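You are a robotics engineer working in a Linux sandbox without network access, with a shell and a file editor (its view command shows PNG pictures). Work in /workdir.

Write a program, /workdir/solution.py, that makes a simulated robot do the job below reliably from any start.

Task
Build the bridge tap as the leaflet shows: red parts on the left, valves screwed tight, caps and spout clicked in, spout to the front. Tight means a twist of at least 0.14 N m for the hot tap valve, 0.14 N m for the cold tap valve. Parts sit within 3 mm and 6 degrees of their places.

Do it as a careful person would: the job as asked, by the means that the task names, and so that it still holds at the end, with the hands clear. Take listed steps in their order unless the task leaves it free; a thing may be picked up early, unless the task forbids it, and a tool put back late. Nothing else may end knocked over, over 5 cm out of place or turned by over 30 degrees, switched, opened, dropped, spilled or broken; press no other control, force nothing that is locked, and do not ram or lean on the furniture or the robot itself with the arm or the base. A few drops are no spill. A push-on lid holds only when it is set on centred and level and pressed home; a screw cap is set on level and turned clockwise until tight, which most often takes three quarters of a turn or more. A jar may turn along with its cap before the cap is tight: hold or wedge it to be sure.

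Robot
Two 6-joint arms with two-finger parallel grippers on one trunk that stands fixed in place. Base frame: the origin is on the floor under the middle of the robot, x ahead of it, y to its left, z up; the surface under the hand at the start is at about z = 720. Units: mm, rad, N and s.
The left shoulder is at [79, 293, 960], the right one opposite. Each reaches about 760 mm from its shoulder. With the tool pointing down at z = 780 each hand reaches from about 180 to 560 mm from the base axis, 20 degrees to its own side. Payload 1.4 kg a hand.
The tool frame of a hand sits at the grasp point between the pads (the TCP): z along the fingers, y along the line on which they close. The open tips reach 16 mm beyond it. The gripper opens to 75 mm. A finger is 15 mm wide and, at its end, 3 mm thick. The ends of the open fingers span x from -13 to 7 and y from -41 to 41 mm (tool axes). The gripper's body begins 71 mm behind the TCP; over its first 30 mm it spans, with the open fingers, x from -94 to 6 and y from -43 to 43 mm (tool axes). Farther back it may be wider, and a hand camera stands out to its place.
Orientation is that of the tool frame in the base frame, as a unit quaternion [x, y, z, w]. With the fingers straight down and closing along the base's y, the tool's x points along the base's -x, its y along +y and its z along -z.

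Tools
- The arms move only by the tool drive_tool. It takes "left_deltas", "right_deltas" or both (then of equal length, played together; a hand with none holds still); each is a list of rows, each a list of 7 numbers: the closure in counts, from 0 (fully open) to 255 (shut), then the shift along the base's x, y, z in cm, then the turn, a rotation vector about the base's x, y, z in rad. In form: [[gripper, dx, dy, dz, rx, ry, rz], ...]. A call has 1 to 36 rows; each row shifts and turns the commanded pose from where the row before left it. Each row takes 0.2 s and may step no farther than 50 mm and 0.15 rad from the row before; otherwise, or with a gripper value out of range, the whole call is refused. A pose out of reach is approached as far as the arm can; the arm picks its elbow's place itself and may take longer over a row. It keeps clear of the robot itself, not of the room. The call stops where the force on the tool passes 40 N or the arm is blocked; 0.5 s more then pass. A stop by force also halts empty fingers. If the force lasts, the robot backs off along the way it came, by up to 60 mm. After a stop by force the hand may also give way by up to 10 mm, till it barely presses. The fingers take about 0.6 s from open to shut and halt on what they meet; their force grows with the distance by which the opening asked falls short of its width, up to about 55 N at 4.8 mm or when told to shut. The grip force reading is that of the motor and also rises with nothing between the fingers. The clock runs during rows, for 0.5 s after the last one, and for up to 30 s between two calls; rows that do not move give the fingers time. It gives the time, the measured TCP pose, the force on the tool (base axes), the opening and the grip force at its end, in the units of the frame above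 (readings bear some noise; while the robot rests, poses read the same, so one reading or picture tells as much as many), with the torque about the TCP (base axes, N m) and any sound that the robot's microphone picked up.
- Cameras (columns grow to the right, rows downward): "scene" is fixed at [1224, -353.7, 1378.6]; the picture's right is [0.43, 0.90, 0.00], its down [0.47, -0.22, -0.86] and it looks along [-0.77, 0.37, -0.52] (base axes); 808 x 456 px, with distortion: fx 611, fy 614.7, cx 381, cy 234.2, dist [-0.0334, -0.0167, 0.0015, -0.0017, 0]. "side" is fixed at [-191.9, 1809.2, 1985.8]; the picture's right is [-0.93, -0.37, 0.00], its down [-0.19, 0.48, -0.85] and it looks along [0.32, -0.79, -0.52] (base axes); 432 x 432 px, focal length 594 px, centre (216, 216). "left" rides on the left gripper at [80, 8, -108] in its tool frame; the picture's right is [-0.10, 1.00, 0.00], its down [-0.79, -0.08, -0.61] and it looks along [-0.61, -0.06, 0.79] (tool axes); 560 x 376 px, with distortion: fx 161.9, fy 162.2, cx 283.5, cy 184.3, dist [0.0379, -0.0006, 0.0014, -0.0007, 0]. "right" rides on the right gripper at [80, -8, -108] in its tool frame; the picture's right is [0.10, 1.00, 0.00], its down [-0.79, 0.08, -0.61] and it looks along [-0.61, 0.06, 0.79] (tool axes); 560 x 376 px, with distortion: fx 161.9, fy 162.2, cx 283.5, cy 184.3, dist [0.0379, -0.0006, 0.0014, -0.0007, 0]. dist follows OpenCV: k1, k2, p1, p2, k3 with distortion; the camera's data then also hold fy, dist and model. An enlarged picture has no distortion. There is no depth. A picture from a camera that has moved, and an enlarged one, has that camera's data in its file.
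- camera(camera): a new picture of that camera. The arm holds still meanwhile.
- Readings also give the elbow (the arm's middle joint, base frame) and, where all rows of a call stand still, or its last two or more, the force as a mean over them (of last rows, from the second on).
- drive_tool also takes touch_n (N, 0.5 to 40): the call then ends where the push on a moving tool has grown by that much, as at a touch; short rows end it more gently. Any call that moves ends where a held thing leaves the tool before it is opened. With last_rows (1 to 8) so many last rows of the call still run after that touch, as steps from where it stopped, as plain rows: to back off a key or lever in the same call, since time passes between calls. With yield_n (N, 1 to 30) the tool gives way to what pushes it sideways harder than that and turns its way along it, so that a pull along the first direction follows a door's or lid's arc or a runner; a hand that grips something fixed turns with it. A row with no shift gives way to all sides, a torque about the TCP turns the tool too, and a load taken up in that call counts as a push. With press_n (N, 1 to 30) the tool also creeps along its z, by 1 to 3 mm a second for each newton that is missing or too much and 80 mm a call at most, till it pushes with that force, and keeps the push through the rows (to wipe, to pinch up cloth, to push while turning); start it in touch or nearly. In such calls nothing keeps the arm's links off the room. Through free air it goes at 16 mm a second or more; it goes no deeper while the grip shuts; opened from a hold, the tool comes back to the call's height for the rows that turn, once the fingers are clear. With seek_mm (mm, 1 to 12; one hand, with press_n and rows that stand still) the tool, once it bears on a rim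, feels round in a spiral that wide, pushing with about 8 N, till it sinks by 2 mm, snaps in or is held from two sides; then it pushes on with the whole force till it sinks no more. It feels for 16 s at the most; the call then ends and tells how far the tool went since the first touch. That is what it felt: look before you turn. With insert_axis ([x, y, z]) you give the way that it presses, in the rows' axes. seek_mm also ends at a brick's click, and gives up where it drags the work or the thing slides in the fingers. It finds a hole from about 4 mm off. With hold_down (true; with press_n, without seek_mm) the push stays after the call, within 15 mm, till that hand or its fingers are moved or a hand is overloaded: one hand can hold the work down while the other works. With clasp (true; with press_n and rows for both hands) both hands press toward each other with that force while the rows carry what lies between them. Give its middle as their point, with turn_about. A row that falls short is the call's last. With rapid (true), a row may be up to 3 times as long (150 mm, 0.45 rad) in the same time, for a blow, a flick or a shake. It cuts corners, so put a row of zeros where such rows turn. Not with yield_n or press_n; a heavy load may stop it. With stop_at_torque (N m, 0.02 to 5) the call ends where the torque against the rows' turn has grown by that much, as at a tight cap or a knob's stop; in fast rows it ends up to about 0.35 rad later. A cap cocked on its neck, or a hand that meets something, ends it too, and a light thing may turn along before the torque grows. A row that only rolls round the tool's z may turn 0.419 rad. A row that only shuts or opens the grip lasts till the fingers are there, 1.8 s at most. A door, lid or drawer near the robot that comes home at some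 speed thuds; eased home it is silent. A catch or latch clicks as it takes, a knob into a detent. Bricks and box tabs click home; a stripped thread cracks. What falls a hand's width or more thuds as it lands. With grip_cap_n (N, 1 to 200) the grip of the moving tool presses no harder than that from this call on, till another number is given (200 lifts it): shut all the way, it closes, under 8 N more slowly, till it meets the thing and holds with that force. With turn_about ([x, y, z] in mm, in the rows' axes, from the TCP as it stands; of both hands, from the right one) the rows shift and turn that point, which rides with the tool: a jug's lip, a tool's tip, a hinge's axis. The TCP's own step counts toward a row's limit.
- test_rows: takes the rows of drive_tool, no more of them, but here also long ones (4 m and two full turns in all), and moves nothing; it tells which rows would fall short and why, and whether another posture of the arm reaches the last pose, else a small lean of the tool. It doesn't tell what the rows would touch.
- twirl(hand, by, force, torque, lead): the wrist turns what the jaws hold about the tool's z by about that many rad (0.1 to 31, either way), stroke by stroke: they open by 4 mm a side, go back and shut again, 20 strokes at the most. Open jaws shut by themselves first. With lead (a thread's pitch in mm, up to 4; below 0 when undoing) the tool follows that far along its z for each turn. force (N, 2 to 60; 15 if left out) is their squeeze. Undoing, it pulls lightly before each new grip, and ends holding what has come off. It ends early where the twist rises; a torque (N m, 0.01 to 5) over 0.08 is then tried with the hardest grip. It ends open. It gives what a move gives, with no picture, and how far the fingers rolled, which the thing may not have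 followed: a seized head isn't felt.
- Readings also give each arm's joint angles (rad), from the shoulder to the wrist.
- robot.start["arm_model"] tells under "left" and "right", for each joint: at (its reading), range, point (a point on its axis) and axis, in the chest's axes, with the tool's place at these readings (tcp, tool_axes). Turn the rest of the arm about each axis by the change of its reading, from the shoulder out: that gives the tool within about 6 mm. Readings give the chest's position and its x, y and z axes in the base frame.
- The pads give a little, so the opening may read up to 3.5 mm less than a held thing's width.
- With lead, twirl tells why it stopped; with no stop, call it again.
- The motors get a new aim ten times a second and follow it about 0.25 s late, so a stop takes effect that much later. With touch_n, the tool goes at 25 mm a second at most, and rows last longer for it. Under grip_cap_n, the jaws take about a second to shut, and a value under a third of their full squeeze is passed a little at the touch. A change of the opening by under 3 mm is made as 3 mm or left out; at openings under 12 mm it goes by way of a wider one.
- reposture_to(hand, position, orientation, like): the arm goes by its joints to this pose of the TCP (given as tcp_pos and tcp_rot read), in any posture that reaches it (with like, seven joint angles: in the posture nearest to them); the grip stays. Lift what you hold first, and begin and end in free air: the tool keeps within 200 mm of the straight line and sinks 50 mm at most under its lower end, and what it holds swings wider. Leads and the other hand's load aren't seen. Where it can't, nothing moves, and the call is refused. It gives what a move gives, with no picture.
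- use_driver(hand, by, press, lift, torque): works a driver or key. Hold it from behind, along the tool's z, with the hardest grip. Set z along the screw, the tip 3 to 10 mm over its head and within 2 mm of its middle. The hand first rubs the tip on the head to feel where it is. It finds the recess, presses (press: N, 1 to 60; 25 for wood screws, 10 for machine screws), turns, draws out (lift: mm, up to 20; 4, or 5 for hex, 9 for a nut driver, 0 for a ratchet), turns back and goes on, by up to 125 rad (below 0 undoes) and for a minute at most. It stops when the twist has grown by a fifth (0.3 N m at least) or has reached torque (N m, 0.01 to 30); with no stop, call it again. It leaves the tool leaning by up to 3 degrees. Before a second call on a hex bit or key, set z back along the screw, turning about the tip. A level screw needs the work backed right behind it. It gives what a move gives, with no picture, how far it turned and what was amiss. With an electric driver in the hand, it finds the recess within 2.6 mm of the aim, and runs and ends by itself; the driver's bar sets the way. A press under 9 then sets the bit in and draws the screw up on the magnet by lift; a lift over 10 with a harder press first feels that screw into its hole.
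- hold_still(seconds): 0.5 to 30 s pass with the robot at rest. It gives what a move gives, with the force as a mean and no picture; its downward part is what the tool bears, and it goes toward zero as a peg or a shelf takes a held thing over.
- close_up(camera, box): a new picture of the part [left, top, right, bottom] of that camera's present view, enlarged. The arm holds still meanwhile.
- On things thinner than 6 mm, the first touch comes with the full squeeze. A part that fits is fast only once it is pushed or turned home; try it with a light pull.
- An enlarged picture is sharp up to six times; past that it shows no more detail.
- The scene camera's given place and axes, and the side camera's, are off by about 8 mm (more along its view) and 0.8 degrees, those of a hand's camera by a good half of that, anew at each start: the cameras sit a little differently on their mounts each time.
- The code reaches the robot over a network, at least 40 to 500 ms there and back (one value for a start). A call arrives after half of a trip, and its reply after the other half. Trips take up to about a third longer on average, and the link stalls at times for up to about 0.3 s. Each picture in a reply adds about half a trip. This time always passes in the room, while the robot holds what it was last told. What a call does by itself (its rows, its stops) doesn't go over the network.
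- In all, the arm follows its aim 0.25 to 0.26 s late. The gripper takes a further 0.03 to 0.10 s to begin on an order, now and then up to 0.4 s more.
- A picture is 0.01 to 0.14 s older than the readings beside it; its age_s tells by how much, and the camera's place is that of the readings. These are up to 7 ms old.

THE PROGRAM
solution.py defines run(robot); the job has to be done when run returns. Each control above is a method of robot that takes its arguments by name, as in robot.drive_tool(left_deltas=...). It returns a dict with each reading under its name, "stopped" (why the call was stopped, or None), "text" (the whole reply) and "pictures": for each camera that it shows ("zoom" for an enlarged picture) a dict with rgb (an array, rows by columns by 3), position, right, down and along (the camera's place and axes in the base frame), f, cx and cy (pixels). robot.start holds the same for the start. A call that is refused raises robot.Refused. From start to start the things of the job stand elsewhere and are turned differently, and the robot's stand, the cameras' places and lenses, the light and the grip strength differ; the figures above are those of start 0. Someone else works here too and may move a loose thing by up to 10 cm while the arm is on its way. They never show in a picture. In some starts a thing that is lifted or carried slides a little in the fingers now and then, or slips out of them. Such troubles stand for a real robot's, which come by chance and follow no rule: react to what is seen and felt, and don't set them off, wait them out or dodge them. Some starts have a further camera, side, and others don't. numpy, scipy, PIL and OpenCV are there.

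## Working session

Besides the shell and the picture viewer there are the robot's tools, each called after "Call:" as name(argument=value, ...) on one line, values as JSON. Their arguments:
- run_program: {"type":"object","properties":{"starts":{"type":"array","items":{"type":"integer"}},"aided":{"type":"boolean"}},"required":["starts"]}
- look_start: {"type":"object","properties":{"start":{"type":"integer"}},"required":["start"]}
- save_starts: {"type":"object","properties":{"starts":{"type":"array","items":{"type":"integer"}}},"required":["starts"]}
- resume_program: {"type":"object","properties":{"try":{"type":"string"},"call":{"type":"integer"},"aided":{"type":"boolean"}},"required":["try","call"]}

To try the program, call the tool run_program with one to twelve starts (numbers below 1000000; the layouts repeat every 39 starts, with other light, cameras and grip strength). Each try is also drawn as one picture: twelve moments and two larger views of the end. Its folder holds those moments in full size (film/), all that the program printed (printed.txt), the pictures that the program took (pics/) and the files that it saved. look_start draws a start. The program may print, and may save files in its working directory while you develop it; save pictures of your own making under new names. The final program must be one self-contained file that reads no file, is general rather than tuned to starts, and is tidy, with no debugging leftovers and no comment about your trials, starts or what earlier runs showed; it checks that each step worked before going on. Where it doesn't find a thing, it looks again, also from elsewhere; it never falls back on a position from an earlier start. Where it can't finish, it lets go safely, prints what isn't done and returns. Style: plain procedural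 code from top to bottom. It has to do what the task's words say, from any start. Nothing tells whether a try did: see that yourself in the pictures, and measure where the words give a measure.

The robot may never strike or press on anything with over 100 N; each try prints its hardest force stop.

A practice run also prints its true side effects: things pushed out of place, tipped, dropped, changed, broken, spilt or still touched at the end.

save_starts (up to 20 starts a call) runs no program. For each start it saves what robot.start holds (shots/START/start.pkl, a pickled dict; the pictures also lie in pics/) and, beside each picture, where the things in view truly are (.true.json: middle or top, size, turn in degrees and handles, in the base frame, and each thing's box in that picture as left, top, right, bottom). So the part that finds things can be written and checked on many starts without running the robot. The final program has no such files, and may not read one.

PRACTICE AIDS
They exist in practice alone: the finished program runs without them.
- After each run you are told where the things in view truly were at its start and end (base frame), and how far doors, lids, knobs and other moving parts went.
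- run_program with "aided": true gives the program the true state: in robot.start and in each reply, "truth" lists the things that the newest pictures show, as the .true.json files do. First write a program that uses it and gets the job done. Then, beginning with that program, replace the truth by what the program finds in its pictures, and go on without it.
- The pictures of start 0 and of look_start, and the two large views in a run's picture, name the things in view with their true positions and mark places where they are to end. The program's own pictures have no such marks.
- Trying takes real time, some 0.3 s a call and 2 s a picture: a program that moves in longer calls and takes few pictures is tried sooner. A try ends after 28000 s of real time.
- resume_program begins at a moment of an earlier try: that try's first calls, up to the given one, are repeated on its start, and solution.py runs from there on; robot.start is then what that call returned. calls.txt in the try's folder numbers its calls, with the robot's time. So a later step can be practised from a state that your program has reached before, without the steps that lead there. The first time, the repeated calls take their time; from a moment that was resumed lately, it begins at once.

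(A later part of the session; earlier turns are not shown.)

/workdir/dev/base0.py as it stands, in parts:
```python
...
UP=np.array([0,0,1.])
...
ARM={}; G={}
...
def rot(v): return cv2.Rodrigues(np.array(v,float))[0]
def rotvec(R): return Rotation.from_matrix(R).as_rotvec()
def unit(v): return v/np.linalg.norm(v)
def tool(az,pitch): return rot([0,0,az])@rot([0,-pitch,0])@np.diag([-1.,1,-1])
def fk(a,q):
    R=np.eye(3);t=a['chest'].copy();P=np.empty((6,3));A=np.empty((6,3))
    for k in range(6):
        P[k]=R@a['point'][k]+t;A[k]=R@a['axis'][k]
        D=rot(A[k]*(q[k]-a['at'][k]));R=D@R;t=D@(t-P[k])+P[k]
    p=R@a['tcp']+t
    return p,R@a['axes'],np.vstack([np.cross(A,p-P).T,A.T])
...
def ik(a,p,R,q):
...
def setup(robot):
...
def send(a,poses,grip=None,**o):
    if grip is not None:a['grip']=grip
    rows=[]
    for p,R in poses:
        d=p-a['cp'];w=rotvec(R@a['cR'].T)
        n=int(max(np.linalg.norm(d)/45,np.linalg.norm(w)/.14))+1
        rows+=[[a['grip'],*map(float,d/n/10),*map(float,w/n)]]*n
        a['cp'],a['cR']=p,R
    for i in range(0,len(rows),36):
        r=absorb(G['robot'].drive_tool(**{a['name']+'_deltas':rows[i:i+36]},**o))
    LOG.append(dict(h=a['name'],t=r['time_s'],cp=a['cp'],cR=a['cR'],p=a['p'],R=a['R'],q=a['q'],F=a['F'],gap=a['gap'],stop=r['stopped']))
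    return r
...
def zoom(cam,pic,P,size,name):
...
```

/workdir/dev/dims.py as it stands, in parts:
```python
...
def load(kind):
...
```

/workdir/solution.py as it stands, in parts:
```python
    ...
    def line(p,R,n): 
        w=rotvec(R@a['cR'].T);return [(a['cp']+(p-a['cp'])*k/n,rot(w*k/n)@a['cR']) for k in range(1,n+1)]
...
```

View /workdir/start0/pics/000_scene.png

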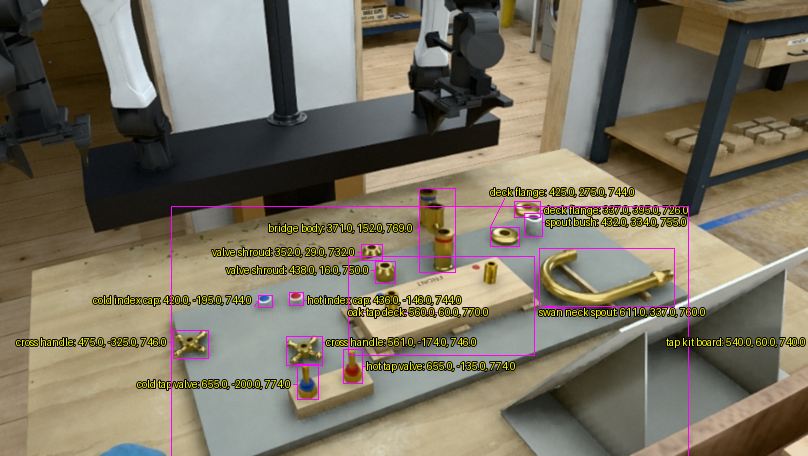

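```bash
cd /workdir; ls runs pics; cat runs/011_start3/log.txt; python3 lay.py | head -60; cat lay.py
```

```text
pics:
a.png
b.png
d_body.png
d_bush.png
d_cap.png
d_deck.png
d_flange.png
d_handle.png
d_shroud.png
d_spout.png
d_valve.png
m0.png
m1.png
m2.png

runs:
003_start4
004_start4
005_start4
006_start4
007_start0
007_start1
008_start14
008_start26
008_start8
009_start3
009_start31
009_start5
010_start7
011_start3
011_start7
down 85.0 p [565.7  12.5 809.7] dq [ 3. 31.  9. -8.  7.  4.] tau [ 0.34 -0.89 -0.61 -0.21 -0.1   0.04] F [ 0.    0.7   1.6  -0.04  0.08 -0.01] []
down 86.6 p [564.8  12.4 799.6] dq [ 2. 35.  1. -4.  6.  3.] tau [ 0.4  -1.39 -0.97 -0.37 -0.1   0.04] F [ 0.1   0.9   2.4  -0.05  0.06 -0.02] []
down 88.2 p [565.3  12.5 790. ] dq [ 3. 35.  2. -5.  6.  4.] tau [-0.29 -1.12 -0.75 -0.26  0.08 -0.02] F [ 0.6  -0.2   2.   -0.05  0.08  0.  ] []
down 89.9 p [567.1  13.7 784.8] dq [ 2. 43.  3. -5.  6.  5.] tau [ 0.54 -2.03 -1.06 -0.31 -0.13  0.06] F [-1.2   0.4   3.9  -0.05  0.06 -0.04] []
push 40 5 92.3 p [573.2  18.4 783.5] dq [ 0. 64. 24. 66.  4.  4.] tau [-0.16 -3.83 -2.72 -1.19  0.03 -0.01] F [1.5  0.6  6.1  0.   0.02 0.01] []
push 40 10 94.8 p [574.2  19.7 781.6] dq [ -0.  94.  44. 103.   6.   4.] tau [ 0.09 -7.3  -4.45 -1.34 -0.07 -0.01] F [ 1.    0.7  13.7  -0.48  0.81  0.05] []
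push 40 15 97.3 p [573.5  19.2 780.2] dq [  0. 128.  65. 119.   8.   5.] tau [  0.02 -10.    -5.84  -1.3   -0.03  -0.02] F [ 1.5   0.9  20.   -1.07  1.7   0.04] []
push 40 20 100.2 p [575.4  19.8 784.2] dq [  1. 170.  86. 143.   7.   4.] tau [-0.09 -1.87 -1.2   0.06  0.13  0.04] F [ 1.8   1.2   4.5  -0.67  0.94 -0.13] ['stops so far: 1', 'stopped in row 9 (right hand): the arm was blocked (hand on something outside); the commanded pose is now the measured one']
push 10 5 102.7 p [619.8  47.3 858.1] dq [  0.  63. 213. 124.   4.   1.] tau [ 0.1   0.68  1.5   0.95 -0.04  0.01] F [-5.1  -3.   -0.2   0.03 -0.04  0.01] ['stops so far: 1']
push 10 10 105.2 p [596.8  33.5 823.7] dq [ -0. 100. 178. 126.   5.   3.] tau [-0.07 -0.4  -0.95 -0.66 -0.01  0.01] F [ 3.    1.7  -0.2   0.06 -0.03  0.02] ['stops so far: 1']
push 10 15 107.6 p [567.8  15.3 786.8] dq [  0. 139. 117. 147.   6.   5.] tau [ 0.44 -0.98 -2.32 -1.53 -0.1   0.02] F [ 6.5   4.9  -0.7  -0.03  0.01  0.  ] ['stops so far: 1']
push 10 20 110.0 p [553.6   6.9 785.8] dq [  0. 216.  77. 202.   8.   5.] tau [-0.53 -1.86 -2.73 -1.66  0.16 -0.04] F [ 6.4   2.9   1.    0.04 -0.07  0.  ] ['stops so far: 1']
push 10 25 112.5 p [538.6  -3.1 784.3] dq [  1. 290.  42. 246.   9.   7.] tau [-0.29 -3.21 -3.78 -2.1   0.09 -0.01] F [ 6.7   3.6   3.3   0.05 -0.07 -0.02] ['stops so far: 1']
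push 10 30 115.0 p [523.2 -11.2 783.3] dq [ -0. 360.  19. 280.  11.   7.] tau [-0.29 -5.05 -5.   -2.54  0.05 -0.01] F [ 6.8   3.6   6.8   0.1  -0.08  0.01] ['stops so far: 1']
push 10 0 119.0 p [640.6  60.2 891.4] dq [  1.   4. 299.  63.   4.   2.] tau [-0.2  -0.22  1.45  1.17  0.05 -0.02] F [-8.   -5.3   1.4  -0.04  0.04  0.  ] ['stops so far: 1']
repo 120.0 p [565.7  13.5 833.4] dq [  2. -48.  16.  37.   7.   4.] tau [-0.47  0.38 -1.32 -1.25  0.15 -0.08] F [ 6.6   3.1  -2.4   0.02 -0.09  0.03] ['stops so far: 1']
hold 121.3 p [563.3  11.6 837. ] dq [  2. -37.  15.  17.   6.   6.] tau [ 0.16 -0.21 -1.88 -1.55 -0.06 -0.05] F [ 6.8   4.4  -1.5   0.03 -0.07  0.06] ['stops so far: 1']
0 15 deck (560,60,770) body (371,152,769 T6) 160.0 fl (337,395,726) (425,275,744) sh (352,29,732) (438,16,750) h (475,-325,746) (561,-174,746) bush (432,334,755) cap (436,-146,744) (420,-195,744) True
1 15 deck (560,60,770) body (330,5,769 T6) 179.0 fl (323,248,726) (363,374,738 T29) sh (335,-83,732) (507,-203,750) h (334,113,728) (453,-297,746) bush (419,229,755) cap (400,-151,744) (420,-195,744) True
2 15 deck (560,110,770) body (337,229,759) 80.0 fl (392,444,744) (443,227,744) sh (349,41,732) (351,-22,732) h (454,-260,746) (541,-88,746) bush (339,378,737) cap (420,-85,744) (435,-159,744) True
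3 15 deck (560,10,770) body (452,-29,777) -88.0 fl (341,222,726) (437,407,744) sh (342,-139,732) (574,-197,750) h (329,51,728) (395,-310,746) bush (322,131,737) cap (420,-185,744) (431,-229,744) True
4 15 deck (560,10,770) body (428,-25,777) -114.0 fl (332,313,726) (481,218,744) sh (575,-255,750) (575,-185,750) h (342,-200,728) (496,-333,746) bush (353,148,737) cap (420,-185,744) (419,-259,744) True
5 15 deck (560,110,770) body (327,55,769 T6) -6.0 fl (320,236,726) (457,482,744) sh (465,-55,750) (473,-116,750) h (333,-54,728) (484,-272,746) bush (325,324,737) cap (420,-85,744) (420,-145,744) True
6 15 deck (610,10,770) body (374,-28,769 T6) -18.0 fl (400,137,735 T21) (451,402,744) sh (377,-140,732) (386,-238,732) h (545,-290,746) (645,-192,746) bush (436,267,755) cap (477,-165,744) (470,-245,744) True
7 15 deck (560,-90,770) body (336,-106,769 T6) 150.0 fl (352,14,735 T22) (443,301,744) sh (349,-214,732) (597,-313,750) h (492,-458,746) (519,-275,746) bush (482,158,755) cap (420,-285,744) (424,-359,744) True
8 15 deck (560,10,770) body (373,-60,769 T6) -1.0 fl (431,342,744) (432,131,744) sh (318,-208,732 T180) (355,-1,732) h (368,-129,743 T41) (439,-362,746) bush (321,129,737) cap (433,-197,744) (422,-261,744) True
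9 15 deck (560,10,770) body (438,-38,777) -71.0 fl (325,5,726) (403,369,744) sh (340,-248,732) (529,-265,750) h (430,-325,746) (495,-195,746) bush (383,215,755) cap (420,-185,744) (420,-245,744) True
10 15 deck (560,10,770) body (350,75,769 T6) 180.0 fl (353,364,735 T22) (435,252,744) sh (321,-258,732) (611,-162,750) h (393,-82,746) (458,-315,746) bush (362,213,737) cap (420,-185,744) (432,-229,744) True
11 15 deck (560,110,770) body (318,41,769 T6) 135.0 fl (402,427,744) (458,67,744) sh (325,-147,732) (603,-140,750) h (456,-218,746) (495,-95,746) bush (410,262,755) cap (401,-91,744) (420,-145,744) True
12 15 deck (560,10,770) body (428,10,777) -90.0 fl (348,162,735 T20) (407,340,744) sh (328,-57,732) (603,-217,750) h (357,-133,736 T24) (431,-313,746) bush (356,274,737) cap (420,-185,744) (429,-230,744) True
13 15 deck (610,60,770) body (386,84,759) 92.0 fl (401,423,735 T21) (485,212,744) sh (490,-46,750) (633,-192,750) h (374,-162,728) (461,-301,746) bush (384,240,737) cap (470,-135,744) (453,-178,744) True
14 15 deck (560,110,770) body (428,110,777) -90.0 fl (414,495,744) (415,273,744) sh (495,-157,750) (592,-163,750) h (355,-119,735 T32) (427,-269,746) bush (264,122,734 T83) cap (437,-71,744) (420,-145,744) True
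15 15 deck (560,-40,770) body (428,-40,777) -90.0 fl (348,290,726) (459,234,744) sh (328,-16,732) (491,-252,750) h (324,-135,728) (432,-388,746) bush (463,161,755) cap (420,-235,744) (420,-295,744) True
16 15 deck (560,-90,770) body (428,-90,777) -90.0 fl (337,86,726) (439,240,744) sh (313,-371,732 T180) (511,-318,750) h (357,-182,735 T33) (498,-460,746) bush (327,6,737) cap (402,-274,744) (420,-345,744) True
17 15 deck (560,60,770) body (377,152,769 T6) 10.0 fl (354,370,736 T22) (382,260,744) sh (353,51,732) (547,-150,750) h (335,-157,728) (463,-262,746) bush (438,346,755) cap (420,-135,744) (420,-195,744) True
18 15 deck (660,-40,770) body (446,-8,769 T6) -113.0 fl (422,184,726) (516,338,744) sh (513,-165,750) (572,-306,750) h (453,-251,735 T21) (510,-389,746) bush (496,186,755) cap (520,-235,744) (520,-295,744) True
19 15 deck (610,60,770) body (393,-60,759) -81.0 fl (435,397,744) (489,225,744) sh (487,-76,750) (621,-141,750) h (492,-279,746) (539,-164,746) bush (400,193,737) cap (470,-135,744) (470,-195,744) True
20 15 deck (560,60,770) body (428,60,777) -90.0 fl (364,364,738 T30) (389,290,744) sh (327,125,732 T180) (359,29,741 T37) h (409,-266,746) (486,-132,746) bush (361,227,737) cap (420,-135,744) (420,-195,744) True
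21 15 deck (610,-90,770) body (374,-6,769 T6) -167.0 fl (409,106,737 T25) (493,253,744) sh (439,-202,750) (625,-355,750) h (523,-447,746) (545,-295,746) bush (506,83,755) cap (451,-282,744) (470,-345,744) True
22 15 deck (560,60,770) body (327,-5,769 T6) -41.0 fl (385,427,744) (386,274,744) sh (354,-212,740 T30) (575,-135,750) h (492,-255,746) (504,-136,746) bush (447,125,755) cap (420,-135,744) (420,-195,744) True
23 15 deck (560,-40,770) body (345,-113,769 T6) -168.0 fl (339,274,726) (403,-9,744) sh (511,-251,750) (596,-287,750) h (323,-290,728) (472,-351,746) bush (433,177,755) cap (420,-235,744) (402,-290,744) True
24 15 deck (560,60,770) body (428,60,777) -90.0 fl (360,405,737 T27) (423,299,744) sh (521,-144,750) (606,-180,750) h (349,-87,734 T28) (493,-319,746) bush (296,118,737 T180) cap (438,-126,744) (420,-195,744) True
25 15 deck (560,110,770) body (365,54,769 T6) 114.0 fl (347,260,726) (454,418,744) sh (314,-174,732 T180) (610,-81,750) h (456,-250,746) (495,-95,746) bush (473,112,755) cap (420,-85,744) (420,-145,744) True
26 15 deck (660,10,770) body (389,9,738 T90) -72.0 fl (425,266,726) (557,321,744) sh (426,-142,732) (454,-222,732) h (523,-359,746) (546,-86,746) bush (493,171,755) cap (520,-185,744) (520,-245,744) True
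27 15 deck (560,-90,770) body (285,-124,738 T90) 77.0 fl (334,244,726) (438,-152,744) sh (479,-325,750) (541,-361,750) h (352,-350,734 T30) (437,-469,746) bush (461,0,755) cap (420,-285,744) (420,-345,744) True
28 15 deck (560,-40,770) body (346,80,769 T6) -173.0 fl (360,280,737 T26) (472,201,744) sh (331,-150,732) (526,-315,750) h (425,-391,746) (447,-146,746) bush (345,-60,737) cap (420,-235,744) (420,-295,744) True
29 15 deck (610,10,770) body (404,43,769 T6) -149.0 fl (470,388,744) (507,291,744) sh (402,-165,732) (641,-254,750) h (538,-317,746) (545,-195,746) bush (399,284,737) cap (470,-185,744) (470,-245,744) True
30 15 deck (610,10,770) body (413,12,769 T6) -118.0 fl (435,347,744) (488,251,744) sh (407,-254,740 T35) (627,-272,750) h (536,-188,746) (541,-328,746) bush (375,197,737) cap (457,-186,744) (470,-245,744) True
31 15 deck (560,-40,770) body (293,46,738 T90) -116.0 fl (335,187,726) (354,296,736 T23) sh (492,-221,750) (540,-306,750) h (341,-189,728) (483,-393,746) bush (461,58,755) cap (437,-232,744) (446,-305,744) True
32 13 deck body (306,149,738 T90) -69.0 fl (487,18,744) (499,452,744) sh (531,-192,750) (631,-127,750) h (387,-5,728) (521,-275,746) bush (507,113,755) cap (475,-154,744) (470,-195,744) True
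33 15 deck (560,60,770) body (343,34,769 T6) 5.0 fl (429,211,744) (434,430,744) sh (352,-132,732) (611,-183,750) h (441,-65,746) (460,-293,746) bush (360,218,737) cap (420,-135,744) (434,-179,744) True
34 15 deck (560,10,770) body (344,44,769 T6) 42.0 fl (369,349,741 T38) (370,234,742 T40) sh (341,-89,732) (575,-255,750) h (331,-219,728) (406,-326,746) bush (462,-90,755) cap (420,-185,744) (420,-245,744) True
35 15 deck (610,-40,770) body (417,24,769 T6) -150.0 fl (378,210,726) (496,314,744) sh (398,-130,732) (399,-228,732) h (495,-400,746) (630,-309,746) bush (446,134,755) cap (470,-235,744) (487,-313,744) True
36 15 deck (560,10,770) body (295,84,738 T90) -87.0 fl (327,292,726) (421,355,744) sh (515,-214,750) (575,-185,750) h (342,-231,728) (458,-336,746) bush (405,281,755) cap (420,-185,744) (420,-245,744) True
37 15 deck (610,-90,770) body (388,-21,769 T6) 139.0 fl (440,120,744) (452,236,744) sh (394,-226,732) (405,-335,740 T32) h (514,-450,746) (631,-352,746) bush (505,146,755) cap (470,-285,744) (486,-326,744) True
38 15 deck (560,-90,770) body (348,-144,769 T6) -14.0 fl (428,290,744) (489,180,744) sh (482,-372,750) (572,-346,750) h (327,-254,728) (398,-412,746) bush (354,88,737) cap (430,-274,744) (420,-345,744) True
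import json,pickle,numpy as np
def truth(s):
    T={}
    for c in ['scene','left','right','side']:
        try: d=json.load(open(f'shots/{s}/pics/000_{c}.true.json'))
        except: continue
        for t in d['things']: T[(t['name'],tuple(t['centre']))]=t
    return [T[k] for k in sorted(T)]
if __name__=='__main__':
  for s in range(39):
    T=truth(s); d=pickle.load(open(f'shots/{s}/start.pkl','rb'))
    g=lambda n:[t for t in T if t['name']==n]
    f=lambda t:'(%d,%d,%d%s)'%(*t['centre'],(' T%d'%t['tilt']) if t['tilt'] else '')
    b=(g('bridge body')+[T[0]])[0]
    print(s,len(T),'deck',*map(f,g('oak tap deck')),'body',f(b),b['yaw'],'fl',*map(f,g('deck flange')),'sh',*map(f,g('valve shroud')),'h',*map(f,g('cross handle')),'bush',*map(f,g('spout bush')),'cap',*map(f,g('hot index cap')+g('cold index cap')), 'side' in d['pictures'])
```

```bash
cd /workdir; python3 -c "import matplotlib; print(matplotlib.__version__)"; cat > dev/plot.py <<'E'
import numpy as np,cv2
COL=[(200,0,0),(0,0,220),(0,150,0),(160,0,160),(0,140,200),(0,0,0),(120,120,0),(100,100,100)]
def panel(series,w=520,h=200,title='',dots=False):
    im=np.full((h,w,3),255,np.uint8)
    xs=np.concatenate([s[0] for s in series]);ys=np.concatenate([s[1] for s in series])
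    x0,x1,y0,y1=xs.min(),xs.max()+1e-9,ys.min(),ys.max()+1e-9
    f=lambda x,y:np.c_[40+(np.asarray(x)-x0)/(x1-x0)*(w-50),h-16-(np.asarray(y)-y0)/(y1-y0)*(h-32)].round().astype(np.int32)
    for y in np.linspace(y0,y1,5):
        p=f([x0],[y])[0];cv2.line(im,(40,int(p[1])),(w,int(p[1])),(225,225,225));cv2.putText(im,'%.3g'%y,(0,int(p[1])+4),0,.33,(0,0,0))
    for x in np.linspace(x0,x1,5):
        p=f([x],[y0])[0];cv2.putText(im,'%.3g'%x,(int(p[0])-12,h-3),0,.33,(0,0,0))
    for k,(x,y) in enumerate(series):
        p=f(x,y)
        if not dots: cv2.polylines(im,[p],False,COL[k%8],1,cv2.LINE_AA)
        for q in p: cv2.circle(im,(int(q[0]),int(q[1])),1,COL[k%8],-1)
    cv2.putText(im,title,(45,11),0,.4,(0,0,0))
    return im
def grid(ims,cols,out):
    h,w=ims[0].shape[:2];W=np.full((h*((len(ims)+cols-1)//cols),w*cols,3),255,np.uint8)
    for k,i in enumerate(ims): W[k//cols*h:k//cols*h+h,k%cols*w:k%cols*w+w]=i
    cv2.imwrite(out,W)
E
cd dev; python3 - <<'E'
from plot import *
import pickle
ims=[]
D=[[l for l in pickle.load(open('../runs/011_start%d/log.pkl'%s,'rb')) if l.get('tag')=='ramp'] for s in (3,7)]
for j in range(6):
  for L in D:
    q=np.array([l['qq'] for l in L]);qc=np.array([l['qc'] for l in L]);n=np.arange(len(q))
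    ims.append(panel([(n,(q[:,j]-qc[0,j])*1e3),(n,(qc[:,j]-qc[0,j])*1e3)],title='J%d'%(j+1),h=170))
grid(ims,2,'../pics/a.png')
E
python3 - <<'E'
import pickle
s=pickle.load(open('/workdir/shots/0/start.pkl','rb'))
print(s.keys()); print(s['text'][:1500]); print(s['arm_model']['right']); print({k:v for k,v in s['pictures']['right'].items() if k!='rgb'})
for i in range(0,39,4):
    s=pickle.load(open('/workdir/shots/%d/start.pkl'%i,'rb'));print(s['chest position'],s['chest axes'][0],s['left_tcp_pos'],s['right_tcp_pos'],s['arm_model']['right']['point'][0])
E
```

```text
dict_keys(['stopped', 'text', 'time_s', 'left_tcp_pos', 'left_tcp_rot', 'left_contact_force', 'left_torque', 'left_finger_gap', 'left_gripper_force', 'left_joint angles', 'left_elbow', 'right_tcp_pos', 'right_tcp_rot', 'right_contact_force', 'right_torque', 'right_finger_gap', 'right_gripper_force', 'right_joint angles', 'right_elbow', 'chest position', 'chest axes', 'pictures', 'arm_model'])
time_s: 0.0
left_tcp_pos: [352.2, 181.5, 962.8]
left_tcp_rot: [0.007, 1.0, 0.003, 0.004]
left_contact_force: [-0.2, 0.1, 0.3]
left_torque: [-0.01, -0.02, 0.05]
left_finger_gap: 75.1
left_gripper_force: 0.1
left_joint angles: [0.344, 0.319, 0.0, 1.52, 1.297, 1.578, 0.33]
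left_elbow: [157.0, 265.1, 1211.0]
right_tcp_pos: [271.4, -448.6, 985.3]
right_tcp_rot: [0.005, 1.0, -0.004, -0.005]
right_contact_force: [0.2, 0.6, -0.6]
right_torque: [0.02, -0.04, -0.04]
right_finger_gap: 75.1
right_gripper_force: 0.1
right_joint angles: [-0.522, 0.096, 0.0, 1.705, 1.346, 1.583, -0.511]
right_elbow: [99.0, -323.1, 1223.1]
chest position: [-0.0, 0.1, 960.0]
chest axes: [[1.0, -0.0004, 0.0], [0.0004, 1.0, 0.0], [0.0, 0.0, 1.0]]
{'at': [-0.5215, 0.09564, 0.0, 1.70571, 1.34652, 1.58232, -0.51208], 'range': [[-2.58309, 3.01942], [-1.53589, 2.05949], [0.0, 0.0], [0.03491, 3.05433], [-1.53589, 1.53589], [0.03491, 3.10669], [-2.05949, 2.05949]], 'point': [[60.0, -300.0, -40.9], [77.4, -309.9, 0.0], [77.4, -309.9, 0.0], [99.2, -322.5, 262.8], [317.9, -448.2, 265.2], [351.8, -467.6, 191.0], [317.1, -448.2, 155.9]], 'axis': [[0.0, 0.0, 1.0], [0.4982, 0.867, 0.0], [0.0, 0.0, 0.0], [0.4982, 0.867, 0.0], [0.4982, 0.867, 0.0], [-0.867, 0.4982, 0.0062], [-0.0112, -0.007, -0.9999]], 'slides': [False, False, False, False, False, False, False], 'tcp': [271.7, -448.7, 25.4], 'tool_axes': [[-0.9999, 0.0095, 0.0111], [0.0094, 0.9999, -0.0071], [-0.0112, -0.007, -0.9999]]}
{'position': array([ 192.3, -455.8, 1093.9]), 'right': array([-0.0871,  0.9961, -0.0063]), 'down': array([0.7945, 0.0732, 0.6029]), 'along': array([ 0.601 ,  0.0475, -0.7978]), 'f': 161.9, 'cx': 283.5, 'cy': 184.3, 'fy': 162.2, 'dist': array([ 0.0379, -0.0006,  0.0014, -0.0007,  0.    ]), 'model': 'radial', 'age_s': 0.087}
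[-0.0, 0.1, 960.0] [1.0, -0.0004, 0.0] [352.2, 181.5, 962.8] [271.4, -448.6, 985.3] [60.0, -300.0, -40.9]
[0.1, -0.1, 960.0] [1.0, -0.0004, 0.0] [265.2, 66.9, 963.4] [249.6, -474.9, 961.0] [60.0, -300.0, -40.9]
[-0.0, -0.1, 960.0] [1.0, -0.0004, 0.0] [245.7, 114.9, 1023.5] [253.0, -473.2, 1014.9] [60.0, -300.0, -40.9]
[-0.2, 0.0, 960.0] [1.0, -0.0004, 0.0] [309.6, 119.8, 996.2] [252.6, -471.3, 960.6] [60.0, -300.0, -40.9]
[0.1, 0.0, 960.0] [1.0, -0.0004, 0.0] [272.3, 22.4, 965.4] [332.9, -311.1, 961.6] [60.0, -300.0, -40.9]
[-0.1, -0.0, 960.1] [1.0, -0.0004, 0.0] [318.4, 234.8, 962.6] [279.8, -432.5, 959.9] [60.0, -300.0, -40.9]
[-0.0, -0.1, 959.9] [1.0, -0.0004, 0.0] [315.1, 104.2, 963.8] [264.3, -460.8, 960.4] [60.0, -300.0, -40.9]
[-0.0, 0.0, 960.1] [1.0, -0.0004, 0.0] [325.2, 86.8, 962.0] [346.3, -189.0, 962.6] [60.0, -300.0, -40.9]
[0.1, 0.0, 959.9] [1.0, -0.0004, 0.0] [272.2, 445.7, 982.2] [248.1, -475.1, 960.2] [60.0, -300.0, -40.9]
[-0.1, -0.2, 960.1] [1.0, -0.0004, 0.0] [320.3, 88.0, 964.0] [349.5, -187.9, 962.0] [60.0, -300.0, -40.9]Traceback (most recent call last):
  File "<string>", line 1, in <module>
    import matplotlib; print(matplotlib.__version__)
    ^^^^^^^^^^^^^^^^^
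ModuleNotFoundError: No module named 'matplotlib'
```

View /workdir/pics/a.png

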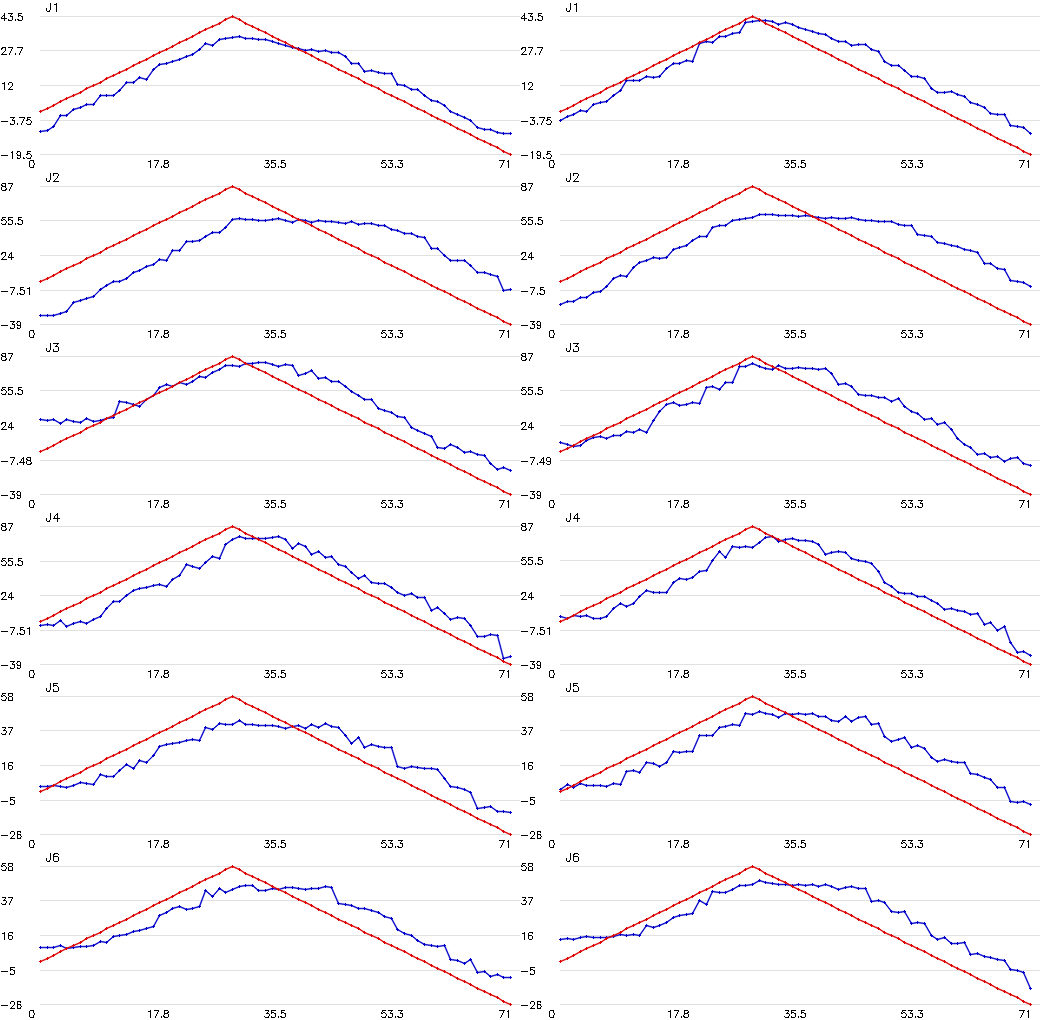

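```bash
cd /workdir/dev; python3 - <<'E'
from plot import *
from base0 import *
import pickle
class R: start=pickle.load(open('../shots/3/start.pkl','rb'))
setup(R)
a=ARM['right']
ims=[]
L=[l for l in pickle.load(open('../runs/011_start3/log.pkl','rb')) if l.get('tag')=='ramp']
q=np.array([l['q'] for l in L]);qq=np.array([l['qq'] for l in L]);qc=np.array([l['qc'] for l in L]);n=np.arange(len(q))
for j in range(6):
    ims.append(panel([(n,(q[:,j]-qc[:,j])*1e3),(n,(qq[:,j]-qc[:,j])*1e3)],title='J%d q-qc (blue raw, red ik)'%(j+1),h=170))
dp=np.array([fk(a,l['q'])[0]-l['p'] for l in L]);dr=np.array([rotvec(fk(a,l['q'])[1]@l['R'].T) for l in L])
ims.append(panel([(n,dp[:,k]) for k in range(3)],title='fk(q)-p',h=170));ims.append(panel([(n,dr[:,k]*1e3) for k in range(3)],title='rot',h=170))
p=np.array([l['p'] for l in L]);cp=np.array([l['cp'] for l in L])
ims.append(panel([(n,(p-cp)[:,k]) for k in range(3)],title='p-cp',h=170));ims.append(panel([(n,(p-p[0])[:,k]) for k in range(3)],title='p',h=170))
grid(ims,2,'../pics/a.png')
E
```

```text
(no output)
```

View /workdir/pics/a.png

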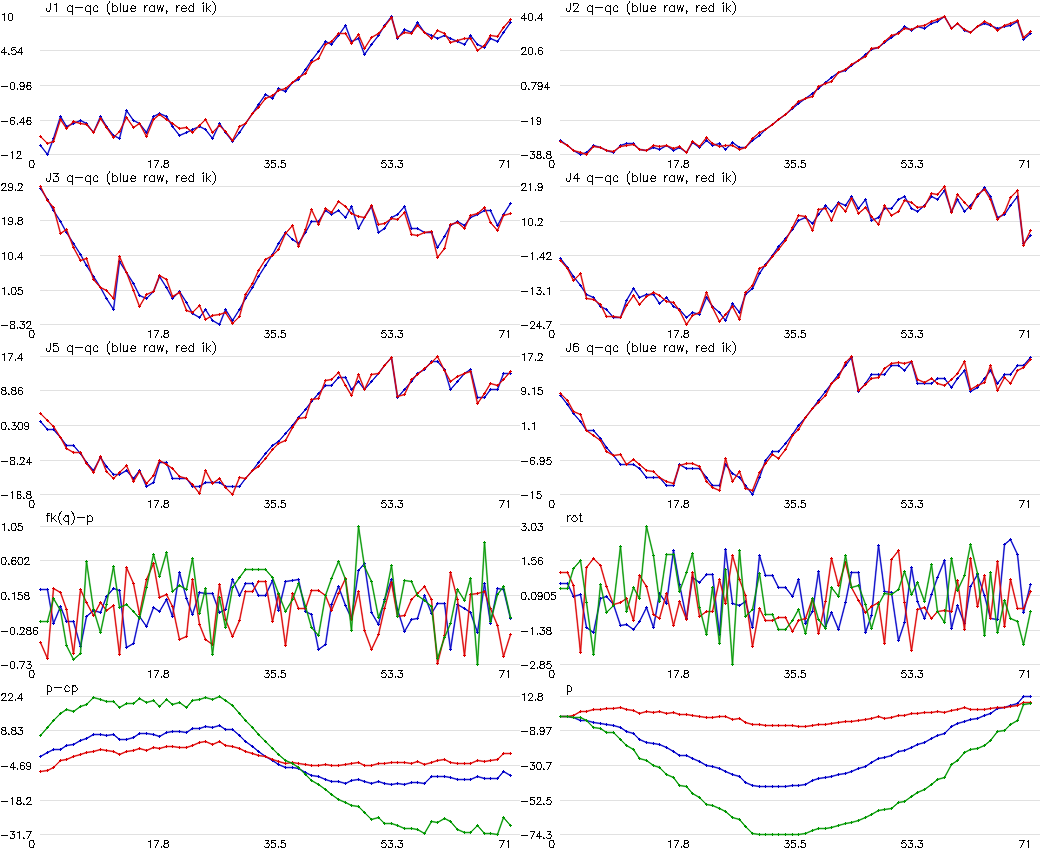

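```bash
cd /workdir; cat > solution.py <<'E'
import sys; sys.path.insert(0,'/workdir/dev')
from base0 import *
def run(robot):
    setup(robot)
    a=ARM['right']
    def line(p,R,n): 
        w=rotvec(R@a['cR'].T);return [(a['cp']+(p-a['cp'])*k/n,rot(w*k/n)@a['cR']) for k in range(1,n+1)]
    def now():
        q,_=ik(a,a['p'],a['R'],a['q']);return q
    p0=np.array([560,-20,900.]);az=np.arctan2(p0[1]+300,p0[0]-60)
    send(a,line(p0,tool(az,.75),20),grip=255)
    q0=now();rng=np.random.default_rng(1)
    b=np.array([7,33,14,17,13,12])/1e3;bias=np.array([0,0,-8,0,0,0])/1e3
    out=[]
    def P(q): return fk(a,q)[:2]
    send(a,[P(now()+bias)]*2)
    for k in range(180):
        kind='ABC'[k%3]
        q=now();sg=np.where(rng.random(6)<.5+(q0-q)*8,1,-1)
        s=rng.uniform(-3,25 if kind!='C' else 35,6)/1e3*np.array([.6,1,1,1,1,1])
        c=q+bias+sg*(b+s);mid=q+bias+sg*s*(1 if kind!='C' else .5)
        rows={'A':[P(c)]*3,'B':[P(c)]*3+[P(mid)],'C':[P(c),P(mid)]}[kind]
        r=send(a,rows,rapid=False)
        q1=now();p1=a['p']
        send(a,[P(q1+bias)])
        out.append((kind,q,c,q1,now(),r['time_s'],r['stopped']))
    pickle.dump(out,open('steps.pkl','wb'))
E
sed -i 's/n=int(max(np.linalg.norm(d)\/45,np.linalg.norm(w)\/.14))+1/n=int(max(np.linalg.norm(d)\/49,np.linalg.norm(w)\/.148))+1/' dev/base0.py
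```

```text
(no output)
```

Call:
run_program(starts=[3,7,20], aided=true)

```text
start 3: the program ran to its end; ended at 386 s after 362 calls; force stops 0; side effects: none; picture: runs/012_start3/film.png
truly, at the start (base frame, mm): deck flange middle [341.0, 222.0, 726.0], turned -173.0 degrees; deck flange middle [437.0, 407.0, 744.0], turned -14.0 degrees; bridge body middle [452.0, -29.0, 777.0], turned -88.0 degrees; valve shroud middle [342.0, -139.0, 732.0], turned 80.0 degrees; cross handle middle [329.0, 51.0, 728.0], turned 11.0 degrees; valve shroud middle [574.0, -197.0, 750.0], turned 28.0 degrees; cross handle middle [395.0, -310.0, 746.0], turned 99.0 degrees; spout bush middle [322.0, 131.0, 737.0], turned 31.0 degrees; hot tap valve middle [655.0, -185.0, 774.0], turned -90.0 degrees; hot index cap middle [420.0, -185.0, 744.0], turned -90.0 degrees; cold tap valve middle [655.0, -250.0, 774.0], turned -90.0 degrees; cold index cap middle [431.0, -229.0, 744.0], turned -73.0 degrees; swan neck spout middle [611.0, 287.0, 760.0], turned 110.0 degrees; oak tap deck middle [560.0, 10.0, 770.0], turned -90.0 degrees; tap kit board middle [540.0, 10.0, 740.0], turned -90.0 degrees
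truly, at the end (base frame, mm): deck flange middle [341.0, 222.0, 726.0], turned -173.0 degrees; deck flange middle [437.0, 407.0, 744.0], turned -14.0 degrees; bridge body middle [452.0, -29.0, 777.0], turned -88.0 degrees; valve shroud middle [342.0, -139.0, 732.0], turned 80.0 degrees; cross handle middle [329.0, 51.0, 728.0], turned 11.0 degrees; valve shroud middle [574.0, -197.0, 750.0], turned 28.0 degrees; cross handle middle [395.0, -310.0, 746.0], turned 99.0 degrees; spout bush middle [322.0, 131.0, 737.0], turned 31.0 degrees; hot tap valve middle [655.0, -185.0, 774.0], turned -90.0 degrees; hot index cap middle [420.0, -185.0, 744.0], turned -90.0 degrees; cold tap valve middle [655.0, -250.0, 774.0], turned -90.0 degrees; cold index cap middle [431.0, -229.0, 744.0], turned -73.0 degrees; swan neck spout middle [611.0, 287.0, 760.0], turned 110.0 degrees; oak tap deck middle [560.0, 10.0, 770.0], turned -90.0 degrees; tap kit board middle [540.0, 10.0, 740.0], turned -90.0 degrees; bridge tap leaflet middle [855.0, 191.0, 853.0], turned -95.0 degrees

start 7: the program ran to its end; ended at 410 s after 362 calls; force stops 0; side effects: none; picture: runs/012_start7/film.png
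truly, at the start (base frame, mm): deck flange middle [352.0, 14.0, 735.0], turned -122.0 degrees; deck flange middle [443.0, 301.0, 744.0], turned -54.0 degrees; bridge body middle [336.0, -106.0, 769.0], turned 150.0 degrees; valve shroud middle [597.0, -313.0, 750.0], turned -123.0 degrees; cross handle middle [519.0, -275.0, 746.0], turned 88.0 degrees; valve shroud middle [349.0, -214.0, 732.0], turned -73.0 degrees; cross handle middle [492.0, -458.0, 746.0], turned -164.0 degrees; spout bush middle [482.0, 158.0, 755.0], turned 119.0 degrees; hot tap valve middle [655.0, -285.0, 774.0], turned -90.0 degrees; hot index cap middle [420.0, -285.0, 744.0], turned -90.0 degrees; cold tap valve middle [655.0, -350.0, 774.0], turned -90.0 degrees; cold index cap middle [424.0, -359.0, 744.0], turned -149.0 degrees; swan neck spout middle [611.0, 187.0, 760.0], turned 111.0 degrees; oak tap deck middle [560.0, -90.0, 770.0], turned -90.0 degrees; tap kit board middle [540.0, -90.0, 740.0], turned -90.0 degrees
truly, at the end (base frame, mm): deck flange middle [352.0, 14.0, 735.0], turned -122.0 degrees; deck flange middle [443.0, 301.0, 744.0], turned -54.0 degrees; bridge body middle [336.0, -106.0, 769.0], turned 150.0 degrees; valve shroud middle [597.0, -313.0, 750.0], turned -123.0 degrees; cross handle middle [519.0, -275.0, 746.0], turned 88.0 degrees; valve shroud middle [349.0, -214.0, 732.0], turned -73.0 degrees; cross handle middle [492.0, -458.0, 746.0], turned -164.0 degrees; spout bush middle [482.0, 158.0, 755.0], turned 119.0 degrees; hot tap valve middle [655.0, -285.0, 774.0], turned -90.0 degrees; hot index cap middle [420.0, -285.0, 744.0], turned -90.0 degrees; cold tap valve middle [655.0, -350.0, 774.0], turned -90.0 degrees; cold index cap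 middle [424.0, -359.0, 744.0], turned -149.0 degrees; swan neck spout middle [611.0, 187.0, 760.0], turned 111.0 degrees; oak tap deck middle [560.0, -90.0, 770.0], turned -90.0 degrees; tap kit board middle [540.0, -90.0, 740.0], turned -90.0 degrees; bridge tap leaflet middle [836.0, 67.0, 853.0], turned -88.0 degrees

start 20: the program ran to its end; ended at 451 s after 362 calls; force stops 0; side effects: none; picture: runs/012_start20/film.png
truly, at the start (base frame, mm): deck flange middle [389.0, 290.0, 744.0], turned -96.0 degrees; deck flange middle [364.0, 364.0, 738.0], turned 12.0 degrees; bridge body middle [428.0, 60.0, 777.0], turned -90.0 degrees; valve shroud middle [327.0, 125.0, 732.0], turned -71.0 degrees; cross handle middle [486.0, -132.0, 746.0], turned -96.0 degrees; valve shroud middle [359.0, 29.0, 741.0], turned 57.0 degrees; cross handle middle [409.0, -266.0, 746.0], turned 106.0 degrees; spout bush middle [361.0, 227.0, 737.0], turned 17.0 degrees; hot tap valve middle [655.0, -135.0, 774.0], turned -90.0 degrees; hot index cap middle [420.0, -135.0, 744.0], turned -90.0 degrees; cold tap valve middle [655.0, -200.0, 774.0], turned -90.0 degrees; cold index cap middle [420.0, -195.0, 744.0], turned -90.0 degrees; swan neck spout middle [611.0, 337.0, 760.0], turned 110.0 degrees; oak tap deck middle [560.0, 60.0, 770.0], turned -90.0 degrees; tap kit board middle [540.0, 60.0, 740.0], turned -90.0 degrees
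truly, at the end (base frame, mm): deck flange middle [389.0, 290.0, 744.0], turned -96.0 degrees; deck flange middle [364.0, 364.0, 738.0], turned 12.0 degrees; bridge body middle [428.0, 60.0, 777.0], turned -90.0 degrees; valve shroud middle [327.0, 125.0, 732.0], turned -71.0 degrees; cross handle middle [486.0, -132.0, 746.0], turned -96.0 degrees; valve shroud middle [359.0, 29.0, 741.0], turned 57.0 degrees; cross handle middle [409.0, -266.0, 746.0], turned 106.0 degrees; spout bush middle [361.0, 227.0, 737.0], turned 17.0 degrees; hot tap valve middle [655.0, -135.0, 774.0], turned -90.0 degrees; hot index cap middle [420.0, -135.0, 744.0], turned -90.0 degrees; cold tap valve middle [655.0, -200.0, 774.0], turned -90.0 degrees; cold index cap middle [420.0, -195.0, 744.0], turned -90.0 degrees; swan neck spout middle [611.0, 337.0, 760.0], turned 110.0 degrees; oak tap deck middle [560.0, 60.0, 770.0], turned -90.0 degrees; tap kit board middle [540.0, 60.0, 740.0], turned -90.0 degrees; bridge tap leaflet middle [852.0, 303.0, 853.0], turned -86.0 degrees
```

```bash
cd /workdir/dev; python3 - <<'E'
from plot import *
import pickle
ims=[]
D=pickle.load(open('../runs/012_start3/steps.pkl','rb'))
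for j in range(6):
  for kind in 'ABC':
    L=[d for d in D if d[0]==kind]
    x=np.array([(d[2]-d[1])[j] for d in L])*1e3;y=np.array([(d[4]-d[1])[j] for d in L])*1e3;y1=np.array([(d[3]-d[1])[j] for d in L])*1e3
    ims.append(panel([(x,y),(x,y1-y)],title='J%d %s'%(j+1,kind),h=190,w=420,dots=True))
grid(ims,3,'../pics/a.png')
E
```

```text
(no output)
```

View /workdir/pics/a.png

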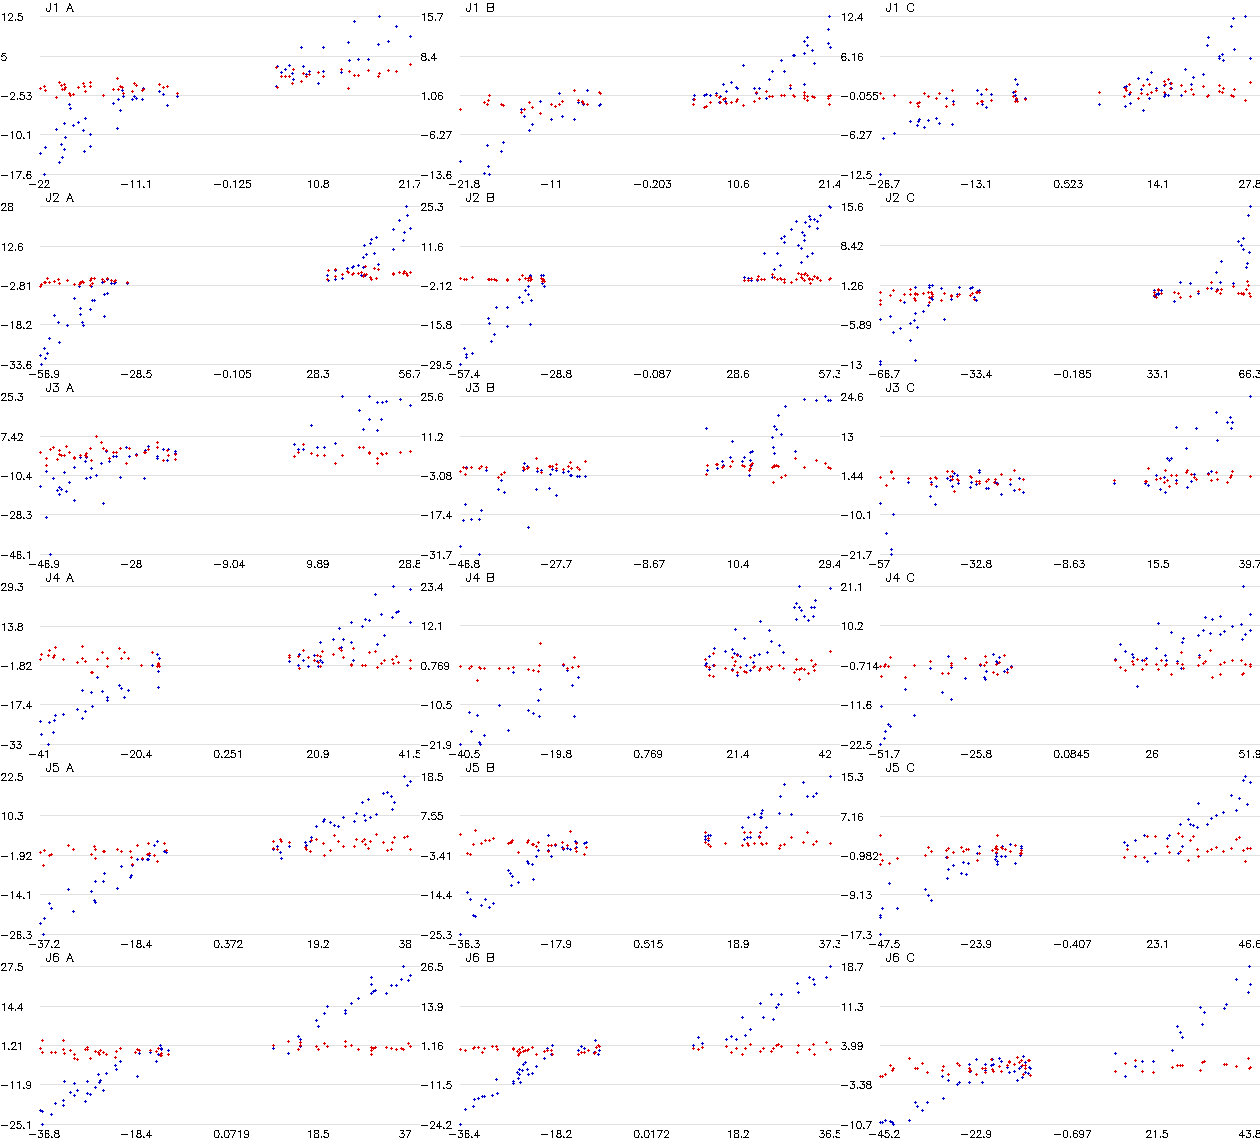

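```bash
cd /workdir; cat > solution.py <<'E'
import sys; sys.path.insert(0,'/workdir/dev')
from base0 import *
def run(robot):
    setup(robot)
    a=ARM['right']
    def line(p,R,n): 
        w=rotvec(R@a['cR'].T);return [(a['cp']+(p-a['cp'])*k/n,rot(w*k/n)@a['cR']) for k in range(1,n+1)]+[(p,R)]*2
    sc=robot.start['pictures']['scene']
    def own(name):
        pic=robot.camera(camera='right')['pictures']['right']
        cv2.imwrite(name+'_full.png',pic['rgb'][:,:,::-1])
        zoom('right',pic,a['p']+a['R']@[0,0,0],85,name)
    own('own_0')
    if abs(sc['position'][0]-1224)<1:
        p=np.array([480,-150,950.]);d=unit(sc['position']-p);h=unit(np.cross(d,UP));dn=np.cross(d,h)
        if dn[2]>0: dn=-dn
        views={'side':np.c_[np.cross(d,h),d,h],'side2':np.c_[np.cross(-d,h),-d,h],'front':np.c_[d,np.cross(h,d),h],'back':np.c_[-d,np.cross(h,-d),h]}
        if h[1]<0: print('h',h)
        h=h*np.sign(h[1])
        views={'side':np.c_[np.cross(d,h),d,h],'side2':np.c_[np.cross(-d,h),-d,h],'back':np.c_[-d,np.cross(h,-d),h],'tip':np.c_[dn,np.cross(d,dn),d]}
        for n,R in views.items():
            q,e=ik(a,p,R,a['q']);print(n,e,q.round(2))
            if e>3: continue
            for g in (0,200):
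                send(a,line(p,R,14 if g==0 else 3),grip=g)
                zoom('scene',sc,a['p']+a['R']@[-10,0,-50],190,'sc_%s_%d'%(n,g))
        send(a,line(np.array([400,-200,950.]),tool(0,.5),20),grip=0)
    for g in (60,120,180,255):
        send(a,[(a['cp'],a['cR'])]*4,grip=g);print(g,a['gap'])
        own('own_%d'%g)
E
```

```text
(no output)
```

Call:
run_program(starts=[0], aided=true)

```text
start 0: the program ran to its end; ended at 33 s after 23 calls; force stops 0; side effects: none; picture: runs/013_start0/film.png
truly, at the start (base frame, mm): deck flange middle [425.0, 275.0, 744.0], turned -90.0 degrees; deck flange middle [337.0, 395.0, 726.0], turned -83.0 degrees; bridge body middle [371.0, 152.0, 769.0], turned 160.0 degrees; valve shroud middle [438.0, 16.0, 750.0], turned 43.0 degrees; cross handle middle [561.0, -174.0, 746.0], turned -54.0 degrees; valve shroud middle [352.0, 29.0, 732.0], turned 148.0 degrees; cross handle middle [475.0, -325.0, 746.0], turned -58.0 degrees; spout bush middle [432.0, 334.0, 755.0], turned 76.0 degrees; hot tap valve middle [655.0, -135.0, 774.0], turned -90.0 degrees; hot index cap middle [436.0, -146.0, 744.0], turned 41.0 degrees; cold tap valve middle [655.0, -200.0, 774.0], turned -90.0 degrees; cold index cap middle [420.0, -195.0, 744.0], turned -90.0 degrees; swan neck spout middle [611.0, 337.0, 760.0], turned 111.0 degrees; oak tap deck middle [560.0, 60.0, 770.0], turned -90.0 degrees; tap kit board middle [540.0, 60.0, 740.0], turned -90.0 degrees
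truly, at the end (base frame, mm): deck flange middle [425.0, 275.0, 744.0], turned -90.0 degrees; deck flange middle [337.0, 395.0, 726.0], turned -83.0 degrees; bridge body middle [371.0, 152.0, 769.0], turned 160.0 degrees; valve shroud middle [438.0, 16.0, 750.0], turned 43.0 degrees; cross handle middle [561.0, -174.0, 746.0], turned -54.0 degrees; valve shroud middle [352.0, 29.0, 732.0], turned 148.0 degrees; cross handle middle [475.0, -325.0, 746.0], turned -58.0 degrees; spout bush middle [432.0, 334.0, 755.0], turned 76.0 degrees; hot tap valve middle [655.0, -135.0, 774.0], turned -90.0 degrees; hot index cap middle [436.0, -146.0, 744.0], turned 41.0 degrees; cold tap valve middle [655.0, -200.0, 774.0], turned -90.0 degrees; cold index cap middle [420.0, -195.0, 744.0], turned -90.0 degrees; swan neck spout middle [611.0, 337.0, 760.0], turned 111.0 degrees; oak tap deck middle [560.0, 60.0, 770.0], turned -90.0 degrees; tap kit board middle [540.0, 60.0, 740.0], turned -90.0 degrees
h [-0.26407161 -0.96450308  0.        ]
side 117.54663683546977 [-0.04  0.85  2.08 -1.36  0.22  2.06]
side2 3.8535619821321794e-05 [-0.01  0.46  2.31 -1.21  0.25 -0.51]
back 6.524182788348159e-06 [-0.05  0.66  2.05 -1.14  0.22  1.06]
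tip 354.4145335867461 [ 0.64  0.77  2.91 -1.54  2.33 -0.56]
60 57.0
120 40.0
180 21.8
255 0.0
```

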